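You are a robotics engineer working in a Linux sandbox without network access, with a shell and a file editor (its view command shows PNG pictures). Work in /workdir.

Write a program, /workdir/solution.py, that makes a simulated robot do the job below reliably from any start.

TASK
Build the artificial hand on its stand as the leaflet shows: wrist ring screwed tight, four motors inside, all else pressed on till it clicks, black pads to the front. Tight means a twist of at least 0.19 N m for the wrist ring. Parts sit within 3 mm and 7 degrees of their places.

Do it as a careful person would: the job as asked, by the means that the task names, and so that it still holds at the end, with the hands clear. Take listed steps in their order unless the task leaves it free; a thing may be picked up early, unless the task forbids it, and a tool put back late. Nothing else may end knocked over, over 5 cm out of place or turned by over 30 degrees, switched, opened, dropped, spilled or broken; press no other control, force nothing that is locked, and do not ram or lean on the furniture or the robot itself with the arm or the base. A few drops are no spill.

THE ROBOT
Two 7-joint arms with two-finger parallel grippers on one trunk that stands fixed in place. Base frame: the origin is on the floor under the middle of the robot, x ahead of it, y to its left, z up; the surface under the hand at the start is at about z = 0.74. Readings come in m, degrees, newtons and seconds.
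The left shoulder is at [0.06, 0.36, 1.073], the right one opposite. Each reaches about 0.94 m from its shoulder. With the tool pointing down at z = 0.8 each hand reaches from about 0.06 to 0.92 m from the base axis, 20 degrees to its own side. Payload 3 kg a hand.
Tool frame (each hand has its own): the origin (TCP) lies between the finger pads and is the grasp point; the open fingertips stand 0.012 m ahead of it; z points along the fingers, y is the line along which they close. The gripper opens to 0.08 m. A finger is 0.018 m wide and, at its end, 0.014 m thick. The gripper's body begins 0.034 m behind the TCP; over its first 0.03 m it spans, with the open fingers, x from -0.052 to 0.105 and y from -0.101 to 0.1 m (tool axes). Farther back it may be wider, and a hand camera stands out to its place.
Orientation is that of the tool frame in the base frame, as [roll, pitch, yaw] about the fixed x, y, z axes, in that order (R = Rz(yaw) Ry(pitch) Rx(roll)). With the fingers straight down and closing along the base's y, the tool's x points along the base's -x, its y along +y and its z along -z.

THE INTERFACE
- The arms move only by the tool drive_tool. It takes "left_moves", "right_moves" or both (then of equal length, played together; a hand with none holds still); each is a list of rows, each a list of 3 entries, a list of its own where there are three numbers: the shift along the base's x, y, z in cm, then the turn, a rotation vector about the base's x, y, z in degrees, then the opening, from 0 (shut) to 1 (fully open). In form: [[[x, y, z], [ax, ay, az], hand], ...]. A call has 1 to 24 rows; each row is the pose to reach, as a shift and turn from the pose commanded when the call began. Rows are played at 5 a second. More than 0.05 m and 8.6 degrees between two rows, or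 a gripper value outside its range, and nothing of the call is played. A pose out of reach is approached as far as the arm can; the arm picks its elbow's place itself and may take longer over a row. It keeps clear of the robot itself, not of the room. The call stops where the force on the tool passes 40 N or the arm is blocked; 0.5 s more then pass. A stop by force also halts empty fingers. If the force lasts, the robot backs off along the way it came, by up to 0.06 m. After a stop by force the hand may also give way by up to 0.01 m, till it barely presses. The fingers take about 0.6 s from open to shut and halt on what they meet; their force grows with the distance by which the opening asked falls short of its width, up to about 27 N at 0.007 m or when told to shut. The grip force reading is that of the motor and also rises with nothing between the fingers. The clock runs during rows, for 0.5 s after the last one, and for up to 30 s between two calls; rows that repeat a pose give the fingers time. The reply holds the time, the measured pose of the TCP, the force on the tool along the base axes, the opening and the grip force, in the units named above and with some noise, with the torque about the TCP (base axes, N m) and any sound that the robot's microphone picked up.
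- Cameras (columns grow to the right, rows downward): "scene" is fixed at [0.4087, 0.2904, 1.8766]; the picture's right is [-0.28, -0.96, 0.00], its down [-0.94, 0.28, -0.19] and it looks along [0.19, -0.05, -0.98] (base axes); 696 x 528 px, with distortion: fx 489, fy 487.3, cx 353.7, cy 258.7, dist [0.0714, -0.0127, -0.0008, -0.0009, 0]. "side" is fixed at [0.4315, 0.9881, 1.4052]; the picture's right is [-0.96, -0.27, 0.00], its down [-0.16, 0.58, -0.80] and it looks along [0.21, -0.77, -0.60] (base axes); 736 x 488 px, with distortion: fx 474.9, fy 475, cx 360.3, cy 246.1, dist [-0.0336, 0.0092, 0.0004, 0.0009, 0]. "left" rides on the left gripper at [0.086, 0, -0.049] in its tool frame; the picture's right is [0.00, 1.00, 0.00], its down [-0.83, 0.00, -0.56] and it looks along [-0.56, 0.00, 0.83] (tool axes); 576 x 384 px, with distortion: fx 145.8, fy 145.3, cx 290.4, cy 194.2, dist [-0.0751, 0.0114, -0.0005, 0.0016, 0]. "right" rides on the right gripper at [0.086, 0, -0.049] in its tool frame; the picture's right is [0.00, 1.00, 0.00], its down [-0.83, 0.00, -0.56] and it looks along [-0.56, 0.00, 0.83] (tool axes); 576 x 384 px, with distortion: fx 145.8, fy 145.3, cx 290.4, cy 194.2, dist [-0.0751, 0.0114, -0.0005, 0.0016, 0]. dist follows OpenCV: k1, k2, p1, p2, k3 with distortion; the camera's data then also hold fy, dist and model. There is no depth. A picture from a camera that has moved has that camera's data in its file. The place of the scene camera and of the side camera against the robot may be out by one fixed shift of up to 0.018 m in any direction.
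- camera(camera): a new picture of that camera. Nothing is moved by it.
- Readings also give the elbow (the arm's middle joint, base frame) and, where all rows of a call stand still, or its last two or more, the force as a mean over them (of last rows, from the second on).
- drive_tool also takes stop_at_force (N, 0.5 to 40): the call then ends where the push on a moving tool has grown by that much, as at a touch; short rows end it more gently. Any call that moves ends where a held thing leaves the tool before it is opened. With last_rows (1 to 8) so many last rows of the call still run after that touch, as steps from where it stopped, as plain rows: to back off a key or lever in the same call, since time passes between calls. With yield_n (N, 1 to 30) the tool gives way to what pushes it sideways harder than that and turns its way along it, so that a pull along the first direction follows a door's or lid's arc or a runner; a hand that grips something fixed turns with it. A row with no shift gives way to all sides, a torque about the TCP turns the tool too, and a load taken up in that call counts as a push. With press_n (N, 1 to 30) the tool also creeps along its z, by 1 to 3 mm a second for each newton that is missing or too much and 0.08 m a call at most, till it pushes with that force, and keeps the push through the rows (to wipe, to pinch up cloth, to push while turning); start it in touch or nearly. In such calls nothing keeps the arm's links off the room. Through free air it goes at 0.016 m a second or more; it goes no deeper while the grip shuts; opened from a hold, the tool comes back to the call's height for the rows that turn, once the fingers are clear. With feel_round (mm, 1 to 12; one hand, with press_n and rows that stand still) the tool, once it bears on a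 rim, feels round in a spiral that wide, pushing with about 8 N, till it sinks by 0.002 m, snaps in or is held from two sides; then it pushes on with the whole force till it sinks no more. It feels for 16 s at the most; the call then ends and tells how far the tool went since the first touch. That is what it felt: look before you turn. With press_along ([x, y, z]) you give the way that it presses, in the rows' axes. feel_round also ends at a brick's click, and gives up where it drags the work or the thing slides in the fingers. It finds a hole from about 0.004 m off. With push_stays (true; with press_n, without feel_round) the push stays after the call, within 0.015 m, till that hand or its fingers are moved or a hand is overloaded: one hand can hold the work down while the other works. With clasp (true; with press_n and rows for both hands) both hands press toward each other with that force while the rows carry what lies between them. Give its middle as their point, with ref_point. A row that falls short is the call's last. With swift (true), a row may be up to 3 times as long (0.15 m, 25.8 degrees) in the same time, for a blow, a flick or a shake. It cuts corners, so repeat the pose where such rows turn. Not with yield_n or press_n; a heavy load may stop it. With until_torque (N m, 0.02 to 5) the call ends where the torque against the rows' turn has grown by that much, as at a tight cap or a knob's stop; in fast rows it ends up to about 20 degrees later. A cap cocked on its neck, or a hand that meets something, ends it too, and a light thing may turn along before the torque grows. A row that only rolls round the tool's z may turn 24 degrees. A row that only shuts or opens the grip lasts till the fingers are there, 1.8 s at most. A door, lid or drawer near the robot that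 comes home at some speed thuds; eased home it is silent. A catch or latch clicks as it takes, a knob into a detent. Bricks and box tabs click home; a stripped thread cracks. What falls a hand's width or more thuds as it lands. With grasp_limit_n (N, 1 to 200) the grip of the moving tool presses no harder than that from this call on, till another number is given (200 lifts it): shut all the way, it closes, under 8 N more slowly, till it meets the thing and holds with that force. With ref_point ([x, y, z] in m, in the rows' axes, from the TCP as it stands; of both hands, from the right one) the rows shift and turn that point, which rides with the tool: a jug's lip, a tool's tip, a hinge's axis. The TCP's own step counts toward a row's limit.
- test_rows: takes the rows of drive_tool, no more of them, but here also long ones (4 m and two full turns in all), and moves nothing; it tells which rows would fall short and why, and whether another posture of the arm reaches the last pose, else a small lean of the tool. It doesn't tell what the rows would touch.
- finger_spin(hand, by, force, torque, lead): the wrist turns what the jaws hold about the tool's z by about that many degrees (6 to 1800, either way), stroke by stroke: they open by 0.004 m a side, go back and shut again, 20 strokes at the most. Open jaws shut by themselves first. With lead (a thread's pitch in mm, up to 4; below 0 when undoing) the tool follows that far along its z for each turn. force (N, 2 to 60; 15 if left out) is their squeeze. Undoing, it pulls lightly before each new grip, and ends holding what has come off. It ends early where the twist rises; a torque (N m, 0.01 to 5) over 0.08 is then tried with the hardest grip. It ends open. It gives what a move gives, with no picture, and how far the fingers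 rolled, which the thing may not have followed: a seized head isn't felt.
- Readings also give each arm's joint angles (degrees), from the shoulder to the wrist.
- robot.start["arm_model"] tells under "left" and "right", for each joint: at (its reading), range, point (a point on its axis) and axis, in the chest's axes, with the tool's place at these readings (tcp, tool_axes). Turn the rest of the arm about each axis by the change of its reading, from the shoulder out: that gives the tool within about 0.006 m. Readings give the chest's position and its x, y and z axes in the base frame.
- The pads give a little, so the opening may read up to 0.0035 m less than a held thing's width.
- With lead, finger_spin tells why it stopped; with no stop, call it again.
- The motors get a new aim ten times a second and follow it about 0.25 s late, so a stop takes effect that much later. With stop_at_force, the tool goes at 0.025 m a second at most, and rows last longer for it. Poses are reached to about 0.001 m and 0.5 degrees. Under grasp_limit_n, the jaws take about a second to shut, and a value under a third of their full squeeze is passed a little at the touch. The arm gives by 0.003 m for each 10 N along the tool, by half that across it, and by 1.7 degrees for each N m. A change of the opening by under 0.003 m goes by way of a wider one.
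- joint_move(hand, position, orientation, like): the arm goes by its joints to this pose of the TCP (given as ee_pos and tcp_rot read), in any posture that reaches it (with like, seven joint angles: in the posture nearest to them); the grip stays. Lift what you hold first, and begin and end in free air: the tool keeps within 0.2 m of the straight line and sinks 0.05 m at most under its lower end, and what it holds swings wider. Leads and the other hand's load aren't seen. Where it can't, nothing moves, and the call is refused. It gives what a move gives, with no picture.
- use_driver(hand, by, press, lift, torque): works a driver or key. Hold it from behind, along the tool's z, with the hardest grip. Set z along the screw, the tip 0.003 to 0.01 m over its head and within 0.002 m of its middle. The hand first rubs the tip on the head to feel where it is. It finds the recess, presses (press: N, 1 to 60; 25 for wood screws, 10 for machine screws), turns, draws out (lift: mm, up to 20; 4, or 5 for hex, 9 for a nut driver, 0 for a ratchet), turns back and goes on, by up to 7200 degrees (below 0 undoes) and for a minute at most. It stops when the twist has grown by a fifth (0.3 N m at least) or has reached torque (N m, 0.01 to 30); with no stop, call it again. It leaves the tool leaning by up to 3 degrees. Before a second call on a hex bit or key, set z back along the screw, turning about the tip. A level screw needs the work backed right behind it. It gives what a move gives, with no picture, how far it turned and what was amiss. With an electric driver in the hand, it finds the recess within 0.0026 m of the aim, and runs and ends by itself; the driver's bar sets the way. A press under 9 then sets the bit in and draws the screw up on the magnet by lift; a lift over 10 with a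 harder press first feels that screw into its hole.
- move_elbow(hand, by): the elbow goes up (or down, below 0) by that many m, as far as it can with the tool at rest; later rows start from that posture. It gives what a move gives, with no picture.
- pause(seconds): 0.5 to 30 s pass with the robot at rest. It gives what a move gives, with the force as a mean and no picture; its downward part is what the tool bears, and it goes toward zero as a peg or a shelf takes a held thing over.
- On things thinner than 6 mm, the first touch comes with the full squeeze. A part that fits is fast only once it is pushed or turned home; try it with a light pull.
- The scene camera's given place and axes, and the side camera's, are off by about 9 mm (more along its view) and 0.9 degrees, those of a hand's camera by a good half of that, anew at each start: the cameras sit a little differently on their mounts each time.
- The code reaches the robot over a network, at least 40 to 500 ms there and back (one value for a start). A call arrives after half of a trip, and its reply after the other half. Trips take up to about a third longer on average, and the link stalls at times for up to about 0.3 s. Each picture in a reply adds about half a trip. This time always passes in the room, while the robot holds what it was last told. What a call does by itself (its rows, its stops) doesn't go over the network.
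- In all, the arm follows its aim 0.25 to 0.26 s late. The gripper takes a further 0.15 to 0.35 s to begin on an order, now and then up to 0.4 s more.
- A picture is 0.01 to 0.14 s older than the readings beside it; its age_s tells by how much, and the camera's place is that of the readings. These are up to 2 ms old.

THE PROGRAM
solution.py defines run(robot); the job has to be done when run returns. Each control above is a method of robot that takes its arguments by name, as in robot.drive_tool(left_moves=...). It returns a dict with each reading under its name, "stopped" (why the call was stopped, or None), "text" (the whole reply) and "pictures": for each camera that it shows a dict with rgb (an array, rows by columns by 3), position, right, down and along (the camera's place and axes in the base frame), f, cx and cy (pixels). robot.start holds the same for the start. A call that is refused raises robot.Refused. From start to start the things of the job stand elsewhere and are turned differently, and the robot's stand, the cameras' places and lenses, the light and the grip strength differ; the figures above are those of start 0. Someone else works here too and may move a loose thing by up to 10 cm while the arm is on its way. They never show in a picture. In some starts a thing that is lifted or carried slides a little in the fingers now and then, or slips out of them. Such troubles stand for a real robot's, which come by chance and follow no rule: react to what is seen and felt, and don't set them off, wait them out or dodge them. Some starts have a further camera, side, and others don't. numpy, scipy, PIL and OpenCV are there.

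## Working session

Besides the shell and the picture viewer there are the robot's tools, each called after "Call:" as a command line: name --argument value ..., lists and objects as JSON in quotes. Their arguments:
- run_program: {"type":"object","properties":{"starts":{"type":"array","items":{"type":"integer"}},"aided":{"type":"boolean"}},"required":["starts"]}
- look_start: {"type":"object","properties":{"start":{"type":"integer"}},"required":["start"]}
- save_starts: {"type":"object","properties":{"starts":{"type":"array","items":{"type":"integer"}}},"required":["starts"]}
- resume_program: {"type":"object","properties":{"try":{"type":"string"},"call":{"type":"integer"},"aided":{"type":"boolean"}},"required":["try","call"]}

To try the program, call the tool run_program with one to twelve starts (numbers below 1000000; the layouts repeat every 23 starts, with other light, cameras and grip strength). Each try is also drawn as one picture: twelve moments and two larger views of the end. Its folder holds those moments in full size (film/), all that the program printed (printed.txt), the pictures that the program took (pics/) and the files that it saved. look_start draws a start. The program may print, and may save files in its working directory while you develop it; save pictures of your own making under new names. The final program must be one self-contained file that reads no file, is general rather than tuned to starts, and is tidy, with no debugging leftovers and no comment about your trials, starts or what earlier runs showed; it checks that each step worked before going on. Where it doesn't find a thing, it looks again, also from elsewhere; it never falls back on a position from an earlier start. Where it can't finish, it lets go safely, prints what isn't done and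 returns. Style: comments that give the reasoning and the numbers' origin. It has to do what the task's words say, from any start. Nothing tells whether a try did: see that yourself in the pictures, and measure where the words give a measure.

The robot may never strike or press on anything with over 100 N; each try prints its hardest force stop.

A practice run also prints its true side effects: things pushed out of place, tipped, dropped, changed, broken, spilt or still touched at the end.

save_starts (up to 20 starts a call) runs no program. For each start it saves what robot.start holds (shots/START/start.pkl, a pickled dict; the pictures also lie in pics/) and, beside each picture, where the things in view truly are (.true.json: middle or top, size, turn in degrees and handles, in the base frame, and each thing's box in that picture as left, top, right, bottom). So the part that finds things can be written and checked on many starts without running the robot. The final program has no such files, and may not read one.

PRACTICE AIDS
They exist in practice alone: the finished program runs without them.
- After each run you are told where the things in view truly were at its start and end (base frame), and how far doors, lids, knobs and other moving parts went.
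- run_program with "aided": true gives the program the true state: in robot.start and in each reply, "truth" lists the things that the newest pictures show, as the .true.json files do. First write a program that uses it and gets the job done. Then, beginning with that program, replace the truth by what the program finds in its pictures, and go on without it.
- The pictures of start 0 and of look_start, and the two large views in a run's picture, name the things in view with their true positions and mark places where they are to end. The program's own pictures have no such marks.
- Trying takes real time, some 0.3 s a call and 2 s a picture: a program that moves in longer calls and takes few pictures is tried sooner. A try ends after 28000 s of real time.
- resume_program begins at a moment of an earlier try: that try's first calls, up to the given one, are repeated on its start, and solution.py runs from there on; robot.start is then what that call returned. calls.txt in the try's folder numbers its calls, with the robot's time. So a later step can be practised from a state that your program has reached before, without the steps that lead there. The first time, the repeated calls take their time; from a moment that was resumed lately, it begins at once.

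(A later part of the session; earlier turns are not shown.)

```bash
cd /workdir; cat src/55_scene* src/60_planning*
```

```text
def find_leaflet(points, bare):
    """The leaflet is the one tall thing: a leaning plane full of features, over a strip that hides the table."""
    points = points[(points[:, 2] > TABLE + 0.03) & (look_up(room_around(~bare), points) < 0.12)]
    best, random = [], np.random.default_rng(0)
    for _ in range(600 * (len(points) >= 3)):
        a, b, c = random.choice(points, 3, replace=False)
        normal = unit(np.cross(b - a, c - a))
        on_plane = points[np.abs((points - a) @ normal) < 4 * MM]
        if 0.25 < abs(normal[2]) < 0.75 and len(on_plane) > len(best):
            best = on_plane
    if len(best) < 20:
        raise Trouble('the leaflet was not found')
    middle = np.median(best, 0)
    normal = np.linalg.svd(best - best.mean(0))[2][2]
    normal *= np.sign(normal[2])
    lean = normal[2] / np.hypot(*normal[:2])  # how far it goes back for each metre of height
    pose = shift(*best.mean(0)[:2], TABLE) @ about('z', np.degrees(np.arctan2(-normal[1], -normal[0])))
    pose = pose @ shift(-lean * (best[:, 2].mean() - TABLE), 0, 0)
    along = carry(inverse(pose), middle[None])[0, 1] + np.arange(0, 0.45, CELL)[:, None] * [-1, 1]
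    ends = [line[np.argmax(look_up(bare, carry(pose, np.c_[0 * line + 0.012, line, 0 * line])) | (line == line[-1]))]
            for line in along.T]
    height = 300  # mm; its top is out of the hand cameras' sight, and the scene camera shows it lower
    corners = [(x, y / MM + np.sign(y) * 4, z) for y in ends for x, z in ((-3, 0), (lean * height - 3, height), (250, 0))]
    return Thing(Kind('leaflet', Shape([('any', corners)]), rests=np.eye(4)[None]), pose)


@functools.lru_cache(maxsize=100)
def roof(shape, pose_bytes):
    """The heights of a thing's top in cells of 1 mm, and the window of the map that they fill."""
    pose = np.frombuffer(pose_bytes).reshape(4, 4)
    corners = (carry(pose, shape.corners)[:, :2] - ORIGIN) / MM
    first, last = np.clip([corners.min(0), corners.max(0) + 1], [[0], [1]], [EXTENT / MM - 1, EXTENT / MM]).astype(int)
    x, y = np.meshgrid(*(start + (np.arange(a, b) + 0.5) * MM for start, a, b in zip(ORIGIN, first, last)), indexing='ij')
    far = 100  # rays from this high are as good as parallel
    eye, ground = (carry(inverse(pose), points) for points in (
        np.array([[x.mean(), y.mean(), TABLE + far]]), np.stack([x, y, 0 * x + TABLE], -1).reshape(-1, 3)))
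    heights = TABLE + far * (1 - np.minimum(shape.cast(eye[0], ground - eye)[1], 1))
    return (slice(first[0], last[0]), slice(first[1], last[1])), heights.reshape(x.shape)


def height_map(floor, things):
    heights = cv2.resize(floor, None, fx=CELL / MM, fy=CELL / MM, interpolation=cv2.INTER_NEAREST)
    for thing in things:
        window, top = roof(thing.shape, thing.pose.tobytes())
        heights[window] = np.maximum(heights[window], top)
    return heights


class Scene:
    """What is known of the table: its maps, and the things on it."""

    def __init__(self):
        self.things = []
        self.floor = FLAT
        self.beyond = self.top = None  # maps of what lies beyond the table's top, and of that top

    def of_kind(self, name):
        return [thing for thing in self.things if thing.kind.name == name]

    @property
    def loose(self):
        return [thing for thing in self.things if thing.kind.holds and not thing.built]

    def others(self, thing):
        return [other for other in self.things if other is not thing]

    def missing(self):
        lacking = {kind: kind.count - len(self.of_kind(name)) for name, kind in KINDS.items()}
        return {kind: count for kind, count in lacking.items() if count}

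    def evidence(self, views, left_out=None):
        items = [Evidence(view) for view in views]
        for item in items:
            item.set_background(self.beyond)
            for thing in self.others(left_out):
                item.account_for(thing)
        return items

    def take_stock(self, cameras, views):
        """Calibrates the cameras, maps the table and finds the things, all from one round of pictures."""
        points = calibrate_on_features(cameras, views)
        for camera in cameras:
            learn_table_colour(camera, [view for view in views if view.camera is camera])
        bare = chart_bare_table([Evidence(view) for view in views])[0]
        # Where a disc wider than the stand fits without showing the table, there is floor or furniture.
        self.beyond = room_around(room_around(~bare) <= 0.066) < 0.07
        self.things = [find_leaflet(points, bare)]
        self.search(views)
        self.calibrate(cameras)
        self.things = [thing for thing in self.things if not (thing.doubtful and thing.kind.holds)]
        self.chart_floor(self.search(views))

    def calibrate(self, cameras):
        things = [thing for thing in self.things if thing.views]
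        calibrate_on_things(cameras, things)
        for thing in things:
            settle(thing, self.others(thing))

    def chart_floor(self, evidence):
        """Maps the low clutter. Racks are 12 mm high, and their pegs 21 mm."""
        bare, shown = chart_bare_table(evidence)
        shown &= room_around(height_map(FLAT, self.things)[::2, ::2] < TABLE + MM) > 4 * MM
        bare = bare[tuple(ndimage.distance_transform_edt(~shown, return_distances=False, return_indices=True))]
        bare = room_around(room_around(~bare) <= 6 * MM) > 6 * MM  # thinner marks are shadows
        labels = ndimage.label(bare)[0]
        table = cv2.convexHull(np.argwhere(labels == np.bincount(labels[labels > 0]).argmax())[:, ::-1].astype(np.int32))
        self.top = cv2.fillConvexPoly(np.zeros(bare.shape, np.uint8), table, 1).astype(bool)
        clutter = ~bare & (room_around(self.top) > 8 * MM)
        self.floor = (FLAT + 12 * MM * clutter + 9 * MM * (room_around(clutter) > 15 * MM)).astype(np.float32)

    def search(self, views):
        """Looks in fresh pictures for whatever is missing; large things first, as they could hold small ones."""
        evidence = self.evidence(views)
        for _, kinds in itertools.groupby(KINDS.values(), lambda kind: kind.colour):
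            wanted = {kind: self.missing().get(kind, 0) for kind in kinds}
            if any(wanted.values()):
                self.things += find_things(evidence, wanted, self.things, ~self.beyond)
        return evidence

    def face_stand(self, stand):
        """The stand is round but for its peg and its label, so its front is where the label's outline fits."""
        poses = stand.pose @ about('z', np.arange(0, 360, 4))
        stand.pose = max((fit_outline(Shape([LABEL]), pose, stand.views, self.things, (0,) * 6, (2,)) for pose in poses),
                         key=lambda result: result[1])[0]
        stand.doubtful = False
        settle(stand, self.others(stand))

    def drop_moved(self, views):
        """Forgets the loose parts in whose place a picture shows the bare table, and returns them."""
        evidence, moved = self.evidence(views), []
        for thing in self.loose:
            results = [item.gain(thing.kind, thing.pose[None], afresh=True)[:, 0] for item in evidence]
            if any(gain / (area + 40) < -0.35 for gain, area in results):
                self.things.remove(thing)
                moved.append(thing)
        return moved
# ------------------------------------------------------------------------------------------
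# Planning. Everything is treated as solid down to the table, so that where the hand fits, it
# can also come and go straight from above.
# ------------------------------------------------------------------------------------------

# Margins in mm round the fingers and round the rest of the hand, and what it costs to have no more.
GRADES = ((1, 1, 5), (2, 2, 2), (4, 4, 0.7), (4, 12, 0))
FULL_STRETCH = 0.716
STEEPEST = 61  # the tool's lean, beyond which the wrist comes near the table
HEADROOM = 15 * MM  # over what the hand passes; a part may slide down a little on the way
NEIGHBOURHOOD = 0.16  # the gripper's body is 0.2 m wide; a part farther off than this isn't in its way
NO_WAY_ON = 40  # the cost of setting a part down where its next move can't start from
# Where no square grip is to be had, the hand comes askew, and the closing fingers turn and tip the part into line.
SKEWS = list(itertools.product((0, -20, 20, -40, 40), (0, -12, 12, -24, 24, -36, 36)))[1:]


def askew(tools, turn, tip):
    """Tool poses turned about the vertical and tipped about their own x, both through the TCP."""
    return frame((about('z', turn) @ tools @ about('x', tip))[..., :3, :3], tools[..., :3, 3])


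class Room:
    """The heights of all that the hand must keep clear of."""

    def __init__(self, floor, things):
        self.maps = {0: height_map(floor, things)}

    def widened(self, margin):
        """The map with everything wider by `margin` mm; squares and crosses by turns come close to a disc."""
        known = max(key for key in self.maps if key <= margin)
        heights = self.maps[known]
        for step in range(known, margin):
            heights = cv2.dilate(heights, cv2.getStructuringElement((cv2.MORPH_RECT, cv2.MORPH_CROSS)[step % 2], (3, 3)))
        self.maps[margin] = heights
        return heights

    def coarse(self):
        return cv2.dilate(self.widened(12)[::8, ::8].copy(), cv2.getStructuringElement(cv2.MORPH_ELLIPSE, (13, 13)))

    def lift(self, tools, points, margin):
        """By how much each tool pose is too low for points that ride with it."""
        points = carry(tools.astype(np.float32), points.astype(np.float32))
        return (look_up(self.widened(margin), points) - points[..., 2]).max(-1)

    def forearm_lift(self, arm, joints):
        """The same for the forearm and the wrist, which are about 60 mm in radius."""
        _, points, axes = arm.chain(joints)
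        spine = points[:, 3, None] + np.linspace(0.3, 1, 7)[:, None] * (points[:, 5] - points[:, 3])[:, None]
        spine = np.concatenate([spine, points[:, 6, None], points[:, 5, None] + [[-0.04], [0.04]] * axes[:, 5, None]], 1)
        return (look_up(self.coarse, spine) + 0.06 - spine[..., 2]).max(1)

    def rate(self, tools, widths, spans):
        """The cost of gripping or letting go at each tool pose (endless: no room), and how wide to open."""
        costs, openings, alive = np.full(len(tools), np.inf), np.zeros(len(tools)), np.arange(len(tools))
        for fingers, body, cost in GRADES:
            # Fingers that lean sideways need more room to come down past the part.
            opening = np.minimum(spans + 2 * (fingers + 2) * MM + 0.05 * np.abs(tools[:, 2, 1]), WIDEST)
            for gap in (opening, widths):
                alive = alive[self.lift(tools[alive], finger_points(gap[alive]), fingers) < -2 * MM]
            alive = alive[self.lift(tools[alive], BODY, body) < -(2 + body / 2) * MM]
            costs[alive], openings[alive] = cost, opening[alive]
        return costs, openings

    def reach_costs(self, arm, tools, rise=0.045):
        """The cost for an arm to work at each tool pose; it must also be able to rise from there."""
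        costs = np.full(len(tools), np.inf)
        stretch = np.maximum(arm.stretch(tools), arm.stretch(raised(tools, rise)) - 1 * MM)
        near = np.flatnonzero(stretch < FULL_STRETCH)
        if len(near):
            joints, reached = arm.solve(tools[near])
            reached &= self.forearm_lift(arm, joints) < 0
            roll = (joints[:, 6] - arm.limits[6].mean()) / np.ptp(arm.limits[6]) * 2
            cost = (np.maximum(stretch[near] - 0.69, 0) / 0.02) ** 2 + 0.3 * roll ** 2 + 2 * roll ** 12
            cost += 2 * (joints[:, 1] < np.radians(8))  # with the upper arm upright, the shoulder may flip over
            costs[near[reached]] = cost[reached]
        return costs

    def route(self, arm, goal, load=None):
        """Tool poses that lead to a goal over everything. `load` are points of the part in the hand.

        A part is carried low and over the table, so that it comes to no harm if it slips out.
        """
        start, turn, routes = arm.pose, arm.turn_to(goal), []
        points = np.vstack([BODY, finger_points(arm.width), finger_points(max(arm.opening, arm.width))]
                           + ([] if load is None else [load]))
        for bow in (0, 0.07, 0.14, 0.21):  # towards the robot, round what is tall or far
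            count = len(blend(start, goal, turn, count=int((distance(start, goal) + 2.5 * bow) / 0.035) + 1))
            fine = np.concatenate([start[None], blend(start, goal, turn, count=4 * count)])
            nearest_x = min(start[0, 3], goal[0, 3], 0.55 if load is None else 0.58)
            fine[:, 0, 3] = np.maximum(fine[:, 0, 3] - bow * np.sin(np.linspace(0, np.pi, len(fine))), nearest_x)
            if load is not None:
                fine[:, 2, 3] = min(start[2, 3], goal[2, 3])
            elif distance(start, goal) > 0.06:  # over any loose part, also one that was moved unseen
                fine[:, 2, 3] = np.maximum(fine[:, 2, 3], TABLE + 0.095)
            needed = fine[:, 2, 3] + np.maximum(self.lift(fine, points, 12) + HEADROOM, 0)
            rows, heights = fine[::4], ndimage.maximum_filter1d(needed, 7)[::4]
            heights[[0, -1]] = np.maximum(heights[[0, -1]], [start[2, 3], goal[2, 3]])
            apart = np.abs(np.arange(count + 1) - np.arange(count + 1)[:, None])
            for _ in range(2):
                heights = np.minimum(np.maximum.accumulate(heights), np.maximum.accumulate(heights[::-1])[::-1])
                rows[:, 2, 3] = heights = (heights - 0.025 * apart).max(1)
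                joints, reached = arm.solve(rows, 20 * MM)  # the arm makes up for so much by swinging its elbow
                heights = heights + np.maximum(self.forearm_lift(arm, joints), 0)
            if (reached[2:].all() or reached[-1] and bow > 0.2) and arm.stretch(rows[2:]).max(initial=0) < FULL_STRETCH + 2 * MM:
                routes.append((count + 200 * rows[:, 2, 3].max(), rows))
                if rows[:, 2, 3].max() < max(start[2, 3], goal[2, 3]) + 0.06:
                    break
        if not routes:
            raise Trouble(f'the {arm.side} arm has no way there')
        rows = min(routes, key=lambda route: route[0])[1]
        # The arm lags behind its aim and would cut the corners, so it is given a row's rest at both.
        up = [blend(start, rows[0], step=0.025), rows[:1]] if distance(start, rows[0]) > 4 * MM else []
        down = [rows[-1:], blend(rows[-1], goal, step=0.025)] if distance(rows[-1], goal) > 1 * MM else []
        return np.concatenate(up + [rows[1:]] + down)


@functools.cache
def landings(kind):
    """The poses in which a part may be set down, the best first.

    With each come the turns that it needs from there to stand, and the cost of each grip on the bare
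    table. Where the hand can't tip it all the way, it is let go leaning, and drops onto its foot.
    """
    leans, grips, bare = np.array([12, -12, 24, -24]), kind.grips, Room(FLAT, [])
    poses = np.concatenate([kind.rests, about('x', leans) @ kind.rests[0], about('y', leans) @ kind.rests[0]])
    poses[:, 2, 3] -= carry(poses, kind.shape.corners)[..., 2].min(1)
    turns = np.r_[0, np.full(len(kind.rests) - 1, 9), np.tile(np.abs(leans) / 30, 2)]
    tools = raised(poses, TABLE)[:, None] @ grips.poses
    costs = np.where(lean_of(tools) < STEEPEST, (lean_of(tools) / 35) ** 2, np.inf)
    for row, poses_of_tool in zip(costs, tools):
        near = np.isfinite(row)
        row[near] += bare.rate(poses_of_tool[near], grips.widths[near], grips.spans[near])[0]
    linked = np.isfinite(costs[:, None] + costs).any(-1)
    for _ in kind.rests:
        turns = np.minimum(turns, np.where(linked, turns + 1, 9).min(1))
    return [(poses[k], turns[k], costs[k]) for k in np.argsort(turns, kind='stable')]


class Move:
    """A part's way from where it is to a goal, in one hand."""

    def __init__(self, thing, arm, grip, twin, goal, openings, cost):
        self.thing, self.arm, self.grip, self.twin, self.goal, self.cost = thing, arm, grip, twin, goal, cost
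        self.pick_opening, self.put_opening = openings
        grips = thing.kind.grips
        self.width, self.span = grips.widths[grip], grips.spans[grip]
        self.gripped = self.held = inverse(grips.poses[grip])  # the part in the tool frame, at first and now
        self.skew = (0, 0)

    @property
    def pick(self):
        return askew(self.thing.pose @ self.twin @ self.thing.kind.grips.poses[self.grip], *self.skew)

    @property
    def put(self):
        return self.goal @ inverse(self.held)


class Shove:
    """A push with shut fingers, from one tool pose to another."""

    def __init__(self, thing, arm, start, end, cost):
        self.thing, self.arm, self.start, self.end, self.cost = thing, arm, start, end, cost


def cheapest(moves, limit=np.inf):
    return min((move for move in moves if move and move.cost < limit), key=lambda move: move.cost, default=None)


class Planner:
    def __init__(self, scene, arms):
        self.scene, self.arms = scene, arms
        self.working = None  # the arm that is out over the table
        self.shunned = []  # spots where setting a part down went wrong
        self.failures = []  # arms and tool poses with which something went wrong in this step

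    def room(self, *left_out):
        return Room(self.scene.floor, [thing for thing in self.scene.things if thing not in left_out])

    def work_costs(self, room, tools, rise=0.045):
        """For each arm, the cost of working at tool poses. What is like a failed attempt comes last."""
        costs = np.array([room.reach_costs(arm, tools, rise) + (lean_of(tools) / 35) ** 2 for arm in self.arms])
        for arm, tool in self.failures * bool(len(tools)):
            costs[self.arms.index(arm)] += 4 * ((distance(tools, tool) < 0.03) & (angle_between(tools, tool) < 25))
        return costs

    def rate(self, room, kind, poses, wanted=True, steepest=STEEPEST, skew=(0, 0), rise=0.045):
        """Costs by arm, pose of the part and grip, and the openings that go with them."""
        tools, slant = askew(poses[:, None] @ kind.grips.poses, *skew), np.radians(np.hypot(*skew))
        spans = kind.grips.spans / np.cos(slant) + 0.02 * np.tan(slant)  # what is between the fingers is 20 mm deep
        near = np.any([arm.stretch(tools) < FULL_STRETCH for arm in self.arms], 0)
        tried = np.nonzero((lean_of(tools) < steepest) & near & wanted)
        space, openings = np.full(near.shape, np.inf), np.zeros(near.shape)
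        space[tried], openings[tried] = room.rate(tools[tried], kind.grips.widths[tried[1]], spans[tried[1]])
        free, costs = np.isfinite(space), np.full((len(self.arms),) + near.shape, np.inf)
        costs[:, free] = space[free] + self.work_costs(room, tools[free], rise)
        return costs, openings

    def picks(self, thing, room, wanted=True, skew=(0, 0)):
        """Costs of picking a thing up. On their way down, the open fingers should pass it with a margin."""
        poses, grips, itself = thing.pose @ thing.kind.twins, thing.kind.grips.poses, Room(FLAT, [thing])
        costs, openings = self.rate(room, thing.kind, poses, wanted, skew=skew)
        twin, grip = np.nonzero(np.isfinite(costs).any(0))
        tools = askew(poses[twin] @ grips[grip], *skew)
        clash = np.maximum(itself.lift(tools, finger_points(openings[twin, grip]), 2), itself.lift(tools, BODY, 2)) > 0
        if any(skew):  # the part needs room to swing, and the higher finger must not slip over its top
            clash |= room.lift(tools @ inverse(grips[grip]), thing.shape.corners, 2) > 3 * MM
            clash |= tools[:, 2, 3] + thing.kind.grips.widths[grip] / 2 * np.abs(tools[:, 2, 1]) > thing.top - 6 * MM
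        costs[:, twin[clash], grip[clash]] += np.inf if any(skew) else 6
        return costs, openings

    def fits(self, kind, place, room):
        """Costs of putting a part into its place, over those next to it.

        The ring is spun about the tool's axis; for the others, 30 degrees of lean still press well.
        """
        rise = max(room.lift(place[None], kind.shape.corners, 12)[0] + HEADROOM, 0.045)
        return self.rate(room, kind, place @ kind.twins, steepest=1 if kind.name == 'wrist ring' else 31, rise=rise)

    def join(self, thing, picks, puts, goals):
        """The cheapest move out of ways to pick a thing up and ways to put it down; None if there is none."""
        change = np.array([0.5 * (arm is not self.working) for arm in self.arms])
        totals = picks[0].min(1) + puts[0].min(1) + thing.kind.grips.costs + change[:, None]
        arm, grip = np.unravel_index(totals.argmin(), totals.shape)
        if np.isinf(totals[arm, grip]):
            return None
        twin, goal = picks[0][arm, :, grip].argmin(), puts[0][arm, :, grip].argmin()
        return Move(thing, self.arms[arm], grip, thing.kind.twins[twin], goals[goal],
                    (picks[1][twin, grip], puts[1][goal, grip]), totals[arm, grip])

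    def direct(self, thing, place):
        room = self.room(thing)
        fits = self.fits(thing.kind, place, room)
        return self.join(thing, self.picks(thing, room, np.isfinite(fits[0]).any((0, 1))), fits, place @ thing.kind.twins)

    def spots(self, thing, room, place, avoided):
        """Free places for a part, well inside the table and clear of the growing hand; the handiest first."""
        cells = grid(10 * CELL, TABLE).reshape(-1, 3)
        space = look_up(room_around(room.widened(0)[::2, ::2] < TABLE + MM), cells) - thing.shape.radius / 1.3
        to_place = np.linalg.norm((cells - place[:3, 3])[:, :2], axis=1)
        costs = to_place + 0.3 * np.linalg.norm((cells - thing.middle)[:, :2], axis=1) + 4 * np.maximum(0.05 - space, 0)
        costs[(space < 0.012) | (to_place < 0.13) | (look_up(room_around(self.scene.top), cells) < 0.05)] = np.inf
        costs[np.min([arm.stretch(frame(DOWN[:3, :3], cells)) for arm in self.arms], 0) > FULL_STRETCH] = np.inf
        for spot in self.shunned:
            costs += 0.3 * (np.linalg.norm((cells - spot)[:, :2], axis=1) < 0.06)
        for point in avoided:
            costs[np.linalg.norm((cells - point)[:, :2], axis=1) < NEIGHBOURHOOD] = np.inf
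        while np.isfinite(costs.min()):
            spot = cells[costs.argmin()]
            costs[np.linalg.norm(cells - spot, axis=1) < 0.035] = np.inf
            yield spot

    def staging(self, thing, place, later, avoided=(), picks=None):
        """A move that sets a part down where it can go to its place from, or can at least be stood up.

        `later` are the things that will be in the way when its turn comes, `avoided` points to keep away from.
        """
        kind, room, then = thing.kind, self.room(thing), Room(self.scene.floor, later)
        picks = picks or self.picks(thing, room)
        fits, best = self.fits(kind, place, then)[0].min(1), None
        for rest, turns, rest_costs in landings(kind):
            # Of the grips that suit both the part as it is and this way of resting, the best few for each arm.
            costs = picks[0].min(1) + kind.grips.costs + rest_costs
            wanted = (np.isfinite(costs) & (costs <= np.sort(costs)[:, 11:12])).any(0)
            if turns < 1:
                settled, ways_on = kind.rests[0], fits
            else:
                settled, ways_on = rest, np.min([[costs + 5 * fewer] for _, fewer, costs in landings(kind) if fewer < turns], 0)
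            good = 0
            for spot in itertools.islice(self.spots(thing, room, place, avoided), 40 * wanted.any()):
                turned = shift(*spot) @ ANY_TURN
                puts = self.rate(room, kind, turned @ rest, wanted)
                if np.isinf(picks[0].min(1) + puts[0].min(1)).all():
                    continue
                onward = self.rate(then, kind, turned @ settled, np.isfinite(ways_on).any(0))[0]
                onward = np.minimum((onward + (ways_on + kind.grips.costs)[:, None]).min((0, 2)), NO_WAY_ON)
                if kind.twins is ANY_TURN and turns < 1:
                    onward[:] = onward.min()
                move = self.join(thing, picks, (puts[0] + onward[:, None] + 5 * turns, puts[1]), turned @ rest)
                best = move if best is None or move.cost < best.cost - 0.3 else best
                good += move.cost < NO_WAY_ON
                if good == 4:
                    break
            if best and (good or turns < 1):
                break
        return best

    def skewed_staging(self, thing, place, later, avoided=()):
        """The same with the hand askew, by as little as leaves it a fair margin. Tipping a part is riskier than turning it."""
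        room, moves = self.room(thing), []
        for turn, tip in SKEWS:
            picks = self.picks(thing, room, skew=(turn, tip))
            moves.append(((picks[0].min(1) + thing.kind.grips.costs).min() + np.hypot(turn / 3, tip) / 6, picks, (turn, tip)))
        for cost, picks, skew in sorted(moves, key=lambda move: move[0]):
            move = self.staging(thing, place, later, avoided, picks) if np.isfinite(cost) else None
            if move:
                move.skew = skew
                return move
        return None

    def shove(self, thing, place):
        """For a part that can't be gripped: a push towards a free spot, or to where it can be; None if there is none.

        A part that no grip suits as it lies is pushed at its top and towards its foot, to tip it over.
        """
        room, itself, kind, shoves = self.room(thing), Room(FLAT, [thing]), thing.kind, []
        spot = next(self.spots(thing, room, place, ()), place[:3, 3])
        tipping = max(landings(kind), key=lambda landing: (landing[0] @ kind.twins)[:, 2, :3].dot(thing.pose[2, :3]).max())[1] > 8
        points, fingers, inside = carry(thing.pose, thing.shape.wire(5 * MM)), finger_points(0), room_around(self.scene.top)
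        turns = np.array([tool_pose((0, 0, 0), heading, tilt) for heading in range(0, 360, 30) for tilt in (0, 20, 40, 55)])
        length = np.clip(thing.shape.radius, 0.03, 0.045)
        for way in about('z', np.arange(0, 360, 20))[:, :3, 0]:
            stages = frame(place=np.linspace(0.2, 1, 5)[:, None] * length * way)
            moved = Thing(kind, stages[-1] @ thing.pose)
            if room.lift(stages, points, 0).max() > 3 * MM or look_up(inside, moved.middle) < 0.05:
                continue
            # The fingertips start 8 mm behind the part, as low as they may go all the way.
            behind = thing.middle + way * (((points - thing.middle) @ way).min() - 8 * MM)
            starts = frame(turns[:, :3, :3], behind - way * (carry(turns, fingers[fingers[:, 2] > -9 * MM]) @ way).max(1, keepdims=True))
            paths = frame(place=np.linspace(0, length + 8 * MM, 6)[:, None] * way) @ starts[:, None]
            lifts = np.maximum(room.lift(paths, fingers, 2) + 3 * MM, room.lift(paths, BODY, 4) + 5 * MM).max(1)
            lifts = np.maximum(lifts, np.maximum(itself.lift(starts, np.vstack([fingers, BODY]), 2), itself.lift(paths, BODY, 2).max(1)))
            overlaps = thing.top - carry(starts, fingers)[..., 2].min(1) - lifts
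            paths[..., 2, 3] += (lifts + tipping * np.maximum(overlaps - 7 * MM, 0))[:, None]
            costs = np.maximum(self.work_costs(room, paths[:, 0]), self.work_costs(room, paths[:, -1]))
            costs += np.where(overlaps > 5 * MM, 0.02 / np.abs(overlaps), np.inf)
            arm, k = np.unravel_index(costs.argmin(), costs.shape)
            if np.isfinite(costs[arm, k]):
                prospect = 10 * way @ thing.pose[:3, 2] if tipping else (
                    min(self.picks(moved, room)[0].min(), 15) - 4 * way @ unit(spot - thing.middle))
                shoves.append(Shove(thing, self.arms[arm], paths[k, 0], paths[k, -1], costs[arm, k] + prospect))
        return cheapest(shoves)

    def viewpoints(self, point, count, back, height):
        """Arms and tool poses from which the hand cameras see a point from different sides.

        The camera is `back` from it, or farther where the arms fall short, and at least `height` above it.
        """
        room, views = self.room(), []
        headings, tilts, farther = np.array([(heading, *way) for heading in range(0, 360, 20)
                                             for way in ((0, 0), (20, 0), (20, 0.06), (35, 0.12))]).T
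        tools = np.array([tool_pose(point + [0, 0, height], heading, tilt) for heading, tilt in zip(headings, tilts)])
        tools[:, :3, 3] -= tools[:, :3, :3] @ [0.086, 0, -0.049]  # the camera's place
        tools[:, :3, 3] -= (back + farther)[:, None] * about('z', headings)[:, :3, 0]
        lifts = np.maximum(room.lift(tools, np.vstack([BODY, finger_points(WIDEST)]), 12) + HEADROOM, 0)
        tools[:, 2, 3] += lifts
        costs = np.array([room.reach_costs(arm, tools) + 25 * lifts + 60 * farther + (arm is not self.working) for arm in self.arms])
        for _ in range(count):
            arm, k = np.unravel_index(costs.argmin(), costs.shape)
            if np.isfinite(costs[arm, k]):
                views.append((self.arms[arm] is not self.working, self.arms[arm].solve(tools[k:k + 1])[0][0, 6], self.arms[arm], tools[k]))
                costs += 8 * np.maximum(1 - np.abs(wrap(headings - headings[k])) * count / 360, 0)
                costs[:, k] = np.inf
        return [view[2:] for view in sorted(views, key=lambda view: view[:2])]
```

```bash
cd /workdir; sed -n 1,260p src/70_job*
```

```text
# ------------------------------------------------------------------------------------------
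# Looking and moving
# ------------------------------------------------------------------------------------------

# Tool poses (x, y, heading, tilt) from which the hand cameras see every place within reach from
# several sides: a near row and a far row looking away from the robot, and a row looking back.
SURVEY = {
    'right': [(0.60, -0.31, -20, 0), (0.60, -0.13, 20, 0), (0.60, 0.05, -20, 0), (0.70, 0.02, -85, -10),
              (0.74, -0.13, -25, 5), (0.74, -0.31, 25, 5),
              (0.76, -0.31, 100, -10), (0.79, -0.26, 160, -20), (0.79, -0.06, 190, -20)],
    'left': [(0.60, 0.62, 20, 0), (0.60, 0.44, -20, 0), (0.60, 0.26, 20, 0), (0.60, 0.10, -20, 0), (0.72, 0.03, 60, -5),
             (0.74, 0.13, 10, 5), (0.74, 0.28, -25, 5), (0.74, 0.44, 25, 5), (0.74, 0.62, -25, 5), (0.76, 0.62, -130, -15),
             (0.79, 0.44, -175, -20), (0.79, 0.26, -160, -20), (0.79, 0.08, -190, -20), (0.77, 0.22, -90, -5)]}
SURVEY_HEIGHT = TABLE + 0.135  # the fingertips pass 48 mm over the tallest part


class Worker:
    """Moves the arms about, one at a time, and keeps the scene up to date."""

    def __init__(self, robot):
        self.link = Link(robot)
        self.arms = [Arm(self.link, side) for side in ('left', 'right')]
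        self.cameras = {arm: Camera(arm) for arm in self.arms}
        self.scene = Scene()
        self.planner = Planner(self.scene, self.arms)
        self.out = list(self.arms)  # the arms that aren't parked
        self.move = None  # the move whose part is in the hand
        self.lost = []  # where parts were last known to be before they went missing
        self.aim = None  # the arm and the tool pose that are to blame if something goes wrong now

    def check(self, reply=None):
        """Raises Trouble if the part is no longer in the hand, or if a call was cut short."""
        move = self.move
        if move and move.arm.width < max(move.width - 6 * MM, move.width / 2):
            self.lost.append(np.r_[move.arm.pose[:2, 3], TABLE + 0.02])
            self.move = self.aim = None
            raise Trouble(f'the {move.thing.kind.name} slipped out')
        if reply and reply['stopped']:
            raise Trouble(reply['stopped'])

    def travel(self, arm, goal):
        for other in list(self.out):
            if other is not arm or arm.stuck or arm.wound and not self.move:
                self.park(other)
        self.out, self.planner.working = [arm], arm
        self.follow(arm, goal, 2)
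        if distance(arm.pose, goal) > 10 * MM or angle_between(arm.pose, goal) > 4:
            raise Trouble(f'the {arm.side} arm fell short')

    def follow(self, arm, goal, settle):
        load = self.move and carry(self.move.held, self.move.thing.shape.wire(5 * MM))
        self.check(arm.play(self.planner.room().route(arm, goal, load), settle))

    def park(self, arm):
        """High over the table's near corner, out of the other arm's way. There is room there to unwind the joints."""
        goal = tool_pose((0.58, np.sign(arm.shoulder[1]) * 0.52, TABLE + 0.3), 0, -20)
        self.follow(arm, goal, 0)
        if distance(arm.pose, goal) > 0.1:
            raise Trouble(f'the {arm.side} arm fell short')
        if arm.wound or arm.stuck:
            self.check(self.link.call(
                'joint_move', hand=arm.side, like=np.degrees(arm.solve(goal[None])[0][0]).tolist(), position=goal[:3, 3].tolist(),
                orientation=Rotation.from_matrix(goal[:3, :3]).as_euler('xyz', degrees=True).tolist()))
        self.out.remove(arm)

    def pictures(self, viewpoints):
        views = []
        for arm, tool in viewpoints:
            arm.opening = WIDEST
            try:
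                self.travel(arm, tool)
                views.append(self.cameras[arm].shoot())
            except Trouble as trouble:
                print(f'A picture is left out: {trouble}')
        return views

    def survey(self, aside=0):
        room, viewpoints = self.planner.room(), []
        for arm in self.arms[::-1]:
            tools = np.array([tool_pose((x, y + aside, SURVEY_HEIGHT), *turn) for x, y, *turn in SURVEY[arm.side]])
            tools[:, 2, 3] += np.maximum(room.lift(tools, np.vstack([BODY, finger_points(WIDEST)]), 12) + HEADROOM, 0)
            viewpoints += [(arm, tool) for tool in tools]
        return self.pictures(viewpoints)

    def look_at(self, point, count, back=0.1, height=0.08):
        return self.pictures(self.planner.viewpoints(point, count, back, height))

    def notice(self, views):
        self.lost += [thing.middle for thing in self.scene.drop_moved(views)]

    def take_stock(self):
        """Finds the stand and all the parts, and takes a closer look at the stand."""
        cameras = list(self.cameras.values())
        for aside in (0, 0.04, -0.04):
            try:
                views = self.survey(aside)
                self.scene.take_stock(cameras, views)
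            except Trouble as trouble:
                print(f'Looking again: {trouble}')
            if self.scene.of_kind('stand'):
                break
        else:
            raise Trouble('the stand was not found')
        self.notice(views)
        stand, = self.scene.of_kind('stand')
        close = self.look_at(stand.middle, 4, 0.14, 0.07)
        stand.views += close
        self.scene.face_stand(stand)
        self.scene.calibrate(cameras)
        self.notice(close)
        self.scene.search(close)  # from low down, what stands on its plate shows against the table
        self.find_lost()
        self.find_missing()
        return stand

    def find_lost(self):
        """Looks for missing parts near where they were lost."""
        while self.lost:
            spot = self.lost.pop()
            for back in (0.1, 0.2):
                if self.scene.missing():
                    self.search(self.look_at(spot, 4, back, 0.13))
        self.inspect()

    def find_missing(self):
        """Looks for them everywhere."""
        for aside in (0.04, -0.04):
            if self.scene.missing():
                self.search(self.survey(aside))
        self.find_lost()

    def search(self, views):
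        self.notice(views)
        self.scene.search(views)

    def inspect(self):
        """Whatever could be taken for something else, or be turned another way, is found anew from close by."""
        count = 0
        while len(doubtful := [thing for thing in self.scene.loose if thing.doubtful]) > count:
            count = len(doubtful)
            doubtful.sort(key=lambda thing: thing.middle[1])
            views = [view for thing in doubtful for view in self.look_at(thing.middle, 3, 0.09, 0.06)]
            self.scene.things = [thing for thing in self.scene.things if thing not in doubtful]
            self.scene.search(views + list({id(view): view for thing in doubtful for view in thing.views}.values()))
        for thing in self.scene.things:
            thing.doubtful = False


# ------------------------------------------------------------------------------------------
# Handling the parts
# ------------------------------------------------------------------------------------------

TOUCH = 3  # N; the force reading is noisy by about half a newton
STRAIGHT_DOWN = [0, 0, -1]


class Builder(Worker):
    def pick(self, move):
        """Takes the part up, unless a close look shows it so far off that the move must be planned anew."""
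        arm, thing, planned, skewed = move.arm, move.thing, move.pick, any(move.skew)
        hover = max(thing.top + 0.024 - planned[2, 3], 0.025)  # the fingertips' corners reach 15 mm past the TCP
        self.aim, arm.opening = (arm, planned), move.pick_opening
        self.travel(arm, raised(planned, hover))
        self.confirm(thing, self.cameras[arm].shoot())
        if distance(planned, move.pick) > 3 * MM or angle_between(planned, move.pick) > 6:
            return False
        arm.go(raised(move.pick, hover - 0.008))
        arm.go(move.pick, 0.005, stop_at_force=TOUCH + 1)
        gripped = arm.pose[2, 3] < move.pick[2, 3] + 3 * MM
        x, _, z = (inverse(arm.pose) @ move.pick)[:3, 3]  # the arm's own error; along y the fingers centre the part
        if gripped:
            arm.set_fingers(0)
            if skewed:  # the part swings into line once its foot is off the table
                arm.go(raised(arm.pose, 8 * MM), 0.004)
            gripped = abs(arm.width - move.width) < (6 if skewed else 4) * MM
            if skewed and not gripped:
                arm.go(move.pick, 0.004, stop_at_force=TOUCH)
        if not gripped:
            arm.set_fingers(move.pick_opening)
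            arm.go(raised(arm.pose, hover), 0.02)
            self.lose(thing)
            raise Trouble(f'the fingers did not close on the {thing.kind.name} as meant')
        move.held = move.gripped = shift(x, 0, z) @ move.held
        self.scene.things.remove(thing)
        self.move = move
        self.check(arm.go(raised(arm.pose, 0.026), 0.013))  # clear of a rack's pegs
        self.regard_held()
        return True

    def shove(self, shove):
        arm, thing = shove.arm, shove.thing
        hover = max(thing.top + 0.03 - shove.start[2, 3], 0.03)
        self.aim, arm.opening = (arm, shove.start), 0
        self.travel(arm, raised(shove.start, hover))
        arm.go(shove.start, 0.005, stop_at_force=TOUCH)
        if arm.pose[2, 3] < shove.start[2, 3] + 3 * MM:
            arm.go(shove.end, 0.005, stop_at_force=2 * TOUCH)  # the parts weigh little: more means that it is stuck
            arm.go(shift(*0.008 * unit((shove.start - shove.end)[:3, 3])) @ arm.pose)
        arm.go(raised(arm.pose, hover), 0.02)
        self.planner.failures.append(self.aim)
        self.lose(thing)

    def lose(self, thing):
        if thing in self.scene.things:
            self.scene.things.remove(thing)
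            self.lost.append(thing.middle)

    def confirm(self, thing, view):
        """Checks in a close picture that a part is still where it was, and corrects its pose."""
        item, = self.scene.evidence([view], thing)
        steps = itertools.product(*[np.arange(-12, 13, 3) * MM] * 2, [0], [0], [0], np.radians([-15, 0, 15]))
        poses = np.array([moved_about(thing.pose, thing.middle, np.array(step)) for step in steps])
        poses = np.r_[thing.pose[None], poses[np.argsort(-item.gain(thing.kind, poses, 2)[0])[:5]]]
        pose, support = refit(item, thing.kind, poses, self.scene.others(thing), reaches=(4, 3, 2, 2),
                              spread=(3, 3, 0, 0, 0, 6))
        thing.pose = min(pose @ thing.kind.twins, key=lambda twin: angle_between(twin, thing.pose))
        self.notice([view])
        if support < 0.25 or thing not in self.scene.things:
            self.lose(thing)
            raise Trouble(f'the {thing.kind.name} is not where it was')

    def regard_held(self):
        """Finds how far the part has slid between the pads.

        One picture can't tell a slide down from one sideways, so it is taken to have followed its weight.
        """
        move = self.move
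        item, = self.scene.evidence([self.cameras[move.arm].shoot()])
        self.check()
        tool = item.view.tool
        slides = np.array([0, -6, -3, 3, 6, 9, 12, 15, 18])[:, None] * MM * unit(tool[2, :3] * [-1, 0, -1])
        pose, _ = refit(item, move.thing.kind, tool @ frame(place=slides) @ move.gripped, self.scene.things,
                        axes=tool[:3, :3], spread=(0.3, 0.5, 0.7, 0.3, 0.3, 0.3), reaches=(3, 2, 2))
        move.held = inverse(tool) @ pose

    def has_room(self, move):
        """Whether the hand can still bring the part to its goal as it holds it now."""
        room = self.planner.room()
        costs, openings = room.rate(move.put[None], np.array([move.width]), np.array([move.span]))
        return np.isfinite(costs + room.reach_costs(move.arm, move.put[None]))[0]

    def let_go(self, rise):
        """Opens, rises clear and enters the part in the scene at its goal."""
        move, self.move = self.move, None
        move.thing.pose, move.thing.views = move.goal, []
        self.scene.things.append(move.thing)
        move.arm.set_fingers(move.put_opening)
        move.arm.go(raised(move.arm.pose, rise), 0.015)

    def set_down(self):
        move = self.move
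        arm = move.arm
        self.planner.shunned.append(move.goal[:3, 3])
        self.travel(arm, raised(move.put, 0.025))
        self.regard_held()
        arm.go(raised(move.put, 0.012))
        arm.go(raised(move.put, -6 * MM), 0.003, stop_at_force=TOUCH - 1)
        self.check()
        arm.go(raised(arm.pose, max(arm.push - 1, 0) * 0.3 * MM))  # the arm gives 0.3 mm for each newton
        self.let_go(max(move.thing.shape.radius, 0.03))
```

```bash
cd /workdir; sed -n 260,505p src/70_job*
```

```text
        self.let_go(max(move.thing.shape.radius, 0.03))
        self.planner.shunned.pop()
        move.thing.cleared = move.cost < NO_WAY_ON
        if lay_flat(move.thing.kind, move.goal)[1] > 1 or any(move.skew):  # it may have dropped anyhow
            self.lose(move.thing)

    def lower_onto(self, step):
        """Brings the part over its place and down till it touches. Returns the tool's pose once it is home."""
        move = self.move
        arm, planned = move.arm, move.goal @ inverse(move.gripped)
        self.aim = arm, planned
        self.travel(arm, raised(move.put, step.depth + 0.011))
        self.regard_held()
        if (distance(move.put, planned) > 3 * MM or angle_between(move.put, planned) > 4) and not self.has_room(move):
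            raise Trouble(f'the {step.kind.name} has shifted too far in the fingers')
        home = move.put
        self.check(arm.go(raised(home, step.depth + 0.004)))
        arm.go(raised(home, -1 * MM), 0.004, stop_at_force=TOUCH)
        self.check()
        return home

    def press(self, force, **options):
        self.move.arm.stay(4, press_n=force, press_along=STRAIGHT_DOWN, **options)
        self.check()

    def back_off(self, step, home):
        arm = self.move.arm
        self.check(arm.go(raised(arm.pose, home[2, 3] + step.depth + 0.008 - arm.pose[2, 3]), 0.008))

    def press_on(self, step):
        """Puts the part in the hand into its place; all but the motors click in there, at about 8 N."""
        arm, latches = self.move.arm, step.kind.name != 'motor'
        for _ in range(2):
            self.link.sound = None
            home = self.lower_onto(step)
            if arm.pose[2, 3] > home[2, 3] + 4 * MM:
                self.press(5, feel_round=4)
            if arm.pose[2, 3] < home[2, 3] + 5 * MM and np.linalg.norm((arm.pose - home)[:2, 3]) < 6 * MM:
                for force in (10, 16, 22) if latches else (4,):
                    if self.link.sound != 'snap':
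                        self.press(force)
                if self.link.sound == 'snap' if latches else abs(arm.pose[2, 3] - home[2, 3]) < 4 * MM:
                    return self.let_go(0.03)
            self.back_off(step, home)
        raise Trouble(f'the {step.kind.name} did not go home')

    def screw_on(self, step):
        """Sets the ring on the thread, which begins 15 mm above its place, and spins it tight."""
        move = self.move
        arm = move.arm
        home = self.lower_onto(step)
        for options in ({}, {'feel_round': 3}):
            if arm.pose[2, 3] > home[2, 3] + 10 * MM:
                self.press(4, **options)
        if arm.pose[2, 3] < home[2, 3] + 17 * MM:
            tight = 'twist' in self.spin(1, 0.3)  # a good margin over the 0.19 N m that is asked for
            if tight and self.ring_gap() < 2.5 * MM:
                move.put_opening = 0.07
                return self.let_go(0.05)
            self.spin(-1, 0.6)  # it is cocked, or beside the thread: off with it
            arm.set_fingers(0)
        self.back_off(step, home)
        raise Trouble('the wrist ring did not screw home')

    def spin(self, way, torque):
        """Turns the ring along its thread of 2 mm pitch. Returns why it stopped."""
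        for _ in range(3):  # a call makes three turns, and the thread takes three or four
            stop = self.link.call('finger_spin', hand=self.move.arm.side, by=way * 1500, lead=way * 2, torque=torque, force=15)['stopped']
            if stop:
                return stop
        return ''

    def ring_gap(self):
        """How far above its place a picture shows the ring."""
        move = self.move
        item, = self.scene.evidence([self.cameras[move.arm].shoot()])
        poses = np.array([raised(move.goal, height * MM) for height in range(0, 16, 3)])
        return (refit(item, move.thing.kind, poses, [], spread=(0.3, 0.3, 2, 0.3, 0.3, 0))[0] - move.goal)[2, 3]

    def put_aside(self, place):
        """After trouble: sets the part in the hand down on a free spot."""
        move = self.move
        picks = np.full((len(self.arms), 1, len(move.thing.kind.grips.costs)), np.inf)
        picks[self.arms.index(move.arm), 0, move.grip] = 0
        move.thing.pose = move.arm.pose @ move.held
        other = self.planner.staging(move.thing, place, self.scene.things, picks=(picks, np.zeros(picks.shape[1:])))
        if other is None:
            raise Trouble(f'there is no place to set the {move.thing.kind.name} down')
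        move.goal, move.put_opening, move.cost = other.goal, other.put_opening, other.cost
        self.set_down()


class Job(Builder):
    def __init__(self, robot):
        super().__init__(robot)
        self.steps, self.done = leaflet_steps(range(4)), 0
        self.origin = None  # the palm's frame on the stand
        self.shoves = 0  # made in this step

    def run(self):
        stand = self.take_stock()
        self.origin = stand.pose @ PALM_ON_STAND
        # Far fingers first: the hand leans towards its shoulder, over the places that are still free.
        shoulder = min((arm.shoulder for arm in self.arms), key=lambda point: np.linalg.norm(point - stand.middle))
        self.steps = leaflet_steps(range(4)[::-1 if (stand.middle - shoulder) @ stand.pose[:3, 0] > 0 else 1])
        for step in self.steps:
            self.carry_out(step)
            self.done += 1

    def carry_out(self, step):
        """Works at a step till it is done. After trouble it clears the hand, looks again and plans anew."""
        place, troubles, searches = self.origin @ step.place, 0, 0
        self.planner.failures, self.shoves = [], 0
        for _ in range(60):
            self.aim = None
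            try:
                if self.move:
                    self.put_aside(place)
                self.find_lost()
                if not self.candidates(step) and searches < 2:
                    searches += 1
                    self.find_missing()
                    if not self.candidates(step):  # it may have dropped onto its place; the look before the grip will tell
                        self.scene.things.append(Thing(step.kind, raised(place, 2 * MM)))
                move, final = self.next_move(step, place)
                if isinstance(move, Shove):
                    self.shoves += 1
                    self.shove(move)
                elif self.pick(move):
                    if final:
                        (self.screw_on if step.kind.name == 'wrist ring' else self.press_on)(step)
                        move.thing.built = True
                        return
                    self.set_down()
            except Trouble as trouble:
                print(f'{step.kind.name}: {trouble}')
                self.planner.failures += [self.aim] * bool(self.aim)
                troubles += 1
                if troubles == 12:
                    break
        raise Trouble(f'the {step.kind.name} could not be fitted')

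    def candidates(self, step):
        return [thing for thing in self.scene.loose if thing.kind is step.kind]

    def outlook(self, thing):
        """A part's place, and the things that will stand about when its turn comes; of like parts, the last one's."""
        if thing.kind is self.steps[self.done].kind:
            return self.origin @ self.steps[self.done].place, self.scene.others(thing)
        last = max(k for k, step in enumerate(self.steps) if step.kind is thing.kind)
        coming = [Thing(step.kind, self.origin @ step.place) for step in self.steps[self.done:last]]
        return self.origin @ self.steps[last].place, coming + [other for other in self.scene.things if other not in self.scene.loose]

    def in_the_way(self, thing):
        """Whether a part must be moved now: the spinning fingers would hit it, or the built hand will shut it in."""
        if self.done == 0:
            points = carry(inverse(self.origin) @ thing.pose, thing.kind.skin[0])
            if ((np.linalg.norm(points[:, :2], axis=1) < 0.062) & (points[:, 2] > -0.03)).any():
                return True
        if not thing.cleared:
            picks = self.planner.picks(thing, Room(self.scene.floor, self.outlook(thing)[1]))[0]
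            thing.cleared = (picks.min(1) + thing.kind.grips.costs).min() < 5
        return not thing.cleared

    def next_move(self, step, place):
        """The move to make next, and whether it ends in the step's place."""
        for thing in sorted(self.scene.loose, key=lambda thing: -thing.top):
            if thing.kind is not step.kind and self.in_the_way(thing):
                move = self.staging(thing) or self.unblocking([thing]) or self.skewed_staging(thing) or self.shoving(thing)
                if move:
                    return move, False
                thing.cleared = True
        things = self.candidates(step)
        if not things:
            raise Trouble('none is to be found')
        move = cheapest(self.planner.direct(thing, place) for thing in things)
        if move:
            return move, True
        move = (cheapest(map(self.staging, things), NO_WAY_ON) or self.unblocking(things, place)
                or cheapest(map(self.skewed_staging, things), NO_WAY_ON) or cheapest(map(self.shoving, things)))
        if move is None:
            for thing in things:  # it may have been seen wrongly
                self.lose(thing)
            raise Trouble('no way to grip it was found')
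        return move, False

    def shoving(self, thing):
        return self.planner.shove(thing, self.outlook(thing)[0]) if self.shoves < 8 else None

    def staging(self, thing, avoided=()):
        return self.planner.staging(thing, *self.outlook(thing), avoided)

    def skewed_staging(self, thing, avoided=()):
        return self.planner.skewed_staging(thing, *self.outlook(thing), avoided)

    def unblocking(self, things, place=None):
        """A move of a neighbour that keeps the hand from some like parts, or from their place."""
        def freedom(*gone):
            """Of the two, fetching and fitting, how many are possible once some neighbours are gone."""
            fetched = any(np.isfinite(self.planner.picks(thing, self.planner.room(thing, *gone))[0].min()) for thing in things)
            fitted = place is None or np.isfinite(self.planner.fits(things[0].kind, place, self.planner.room(*things, *gone))[0].min())
            return int(fetched) + int(fitted)

        def gap(other):
            return min(np.linalg.norm((other.middle - point)[:2]) for point in points)

        points = [thing.middle for thing in things] + ([] if place is None else [place[:3, 3]])
        near = [other for other in self.scene.loose if other not in things and gap(other) < NEIGHBOURHOOD]
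        if freedom(*near) > freedom():
            for other in sorted(near, key=lambda other: (-freedom(other), gap(other))):
                move = self.staging(other, points) or self.skewed_staging(other, points)
                if move:
                    return move
        return None

    def finish(self):
        """Puts down whatever is still in the hand, and takes both hands away."""
        try:
            if self.move:
                self.put_aside(self.origin)
        except Trouble as trouble:
            print(f'Letting go where the part is: {trouble}')
        try:
            if self.move:
                arm = self.move.arm
                arm.go(raised(arm.pose, TABLE + 0.015 - arm.pose[2, 3]), 0.005, stop_at_force=TOUCH)
                self.let_go(0.05)
            for arm in list(self.out):
                self.park(arm)
        except Trouble as trouble:
            print(f'The hands could not be taken away: {trouble}')


def run(robot):
    job = Job(robot)
    try:
        job.run()
    except Exception as trouble:  # whatever it was, the hands must still let go and clear the table
        print(f'Giving up: {trouble!r}')
    job.finish()
    left = [step.kind.name for step in job.steps[job.done:]]
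    print('Not done: ' + ', '.join(left) if left else 'The hand is built.')
```

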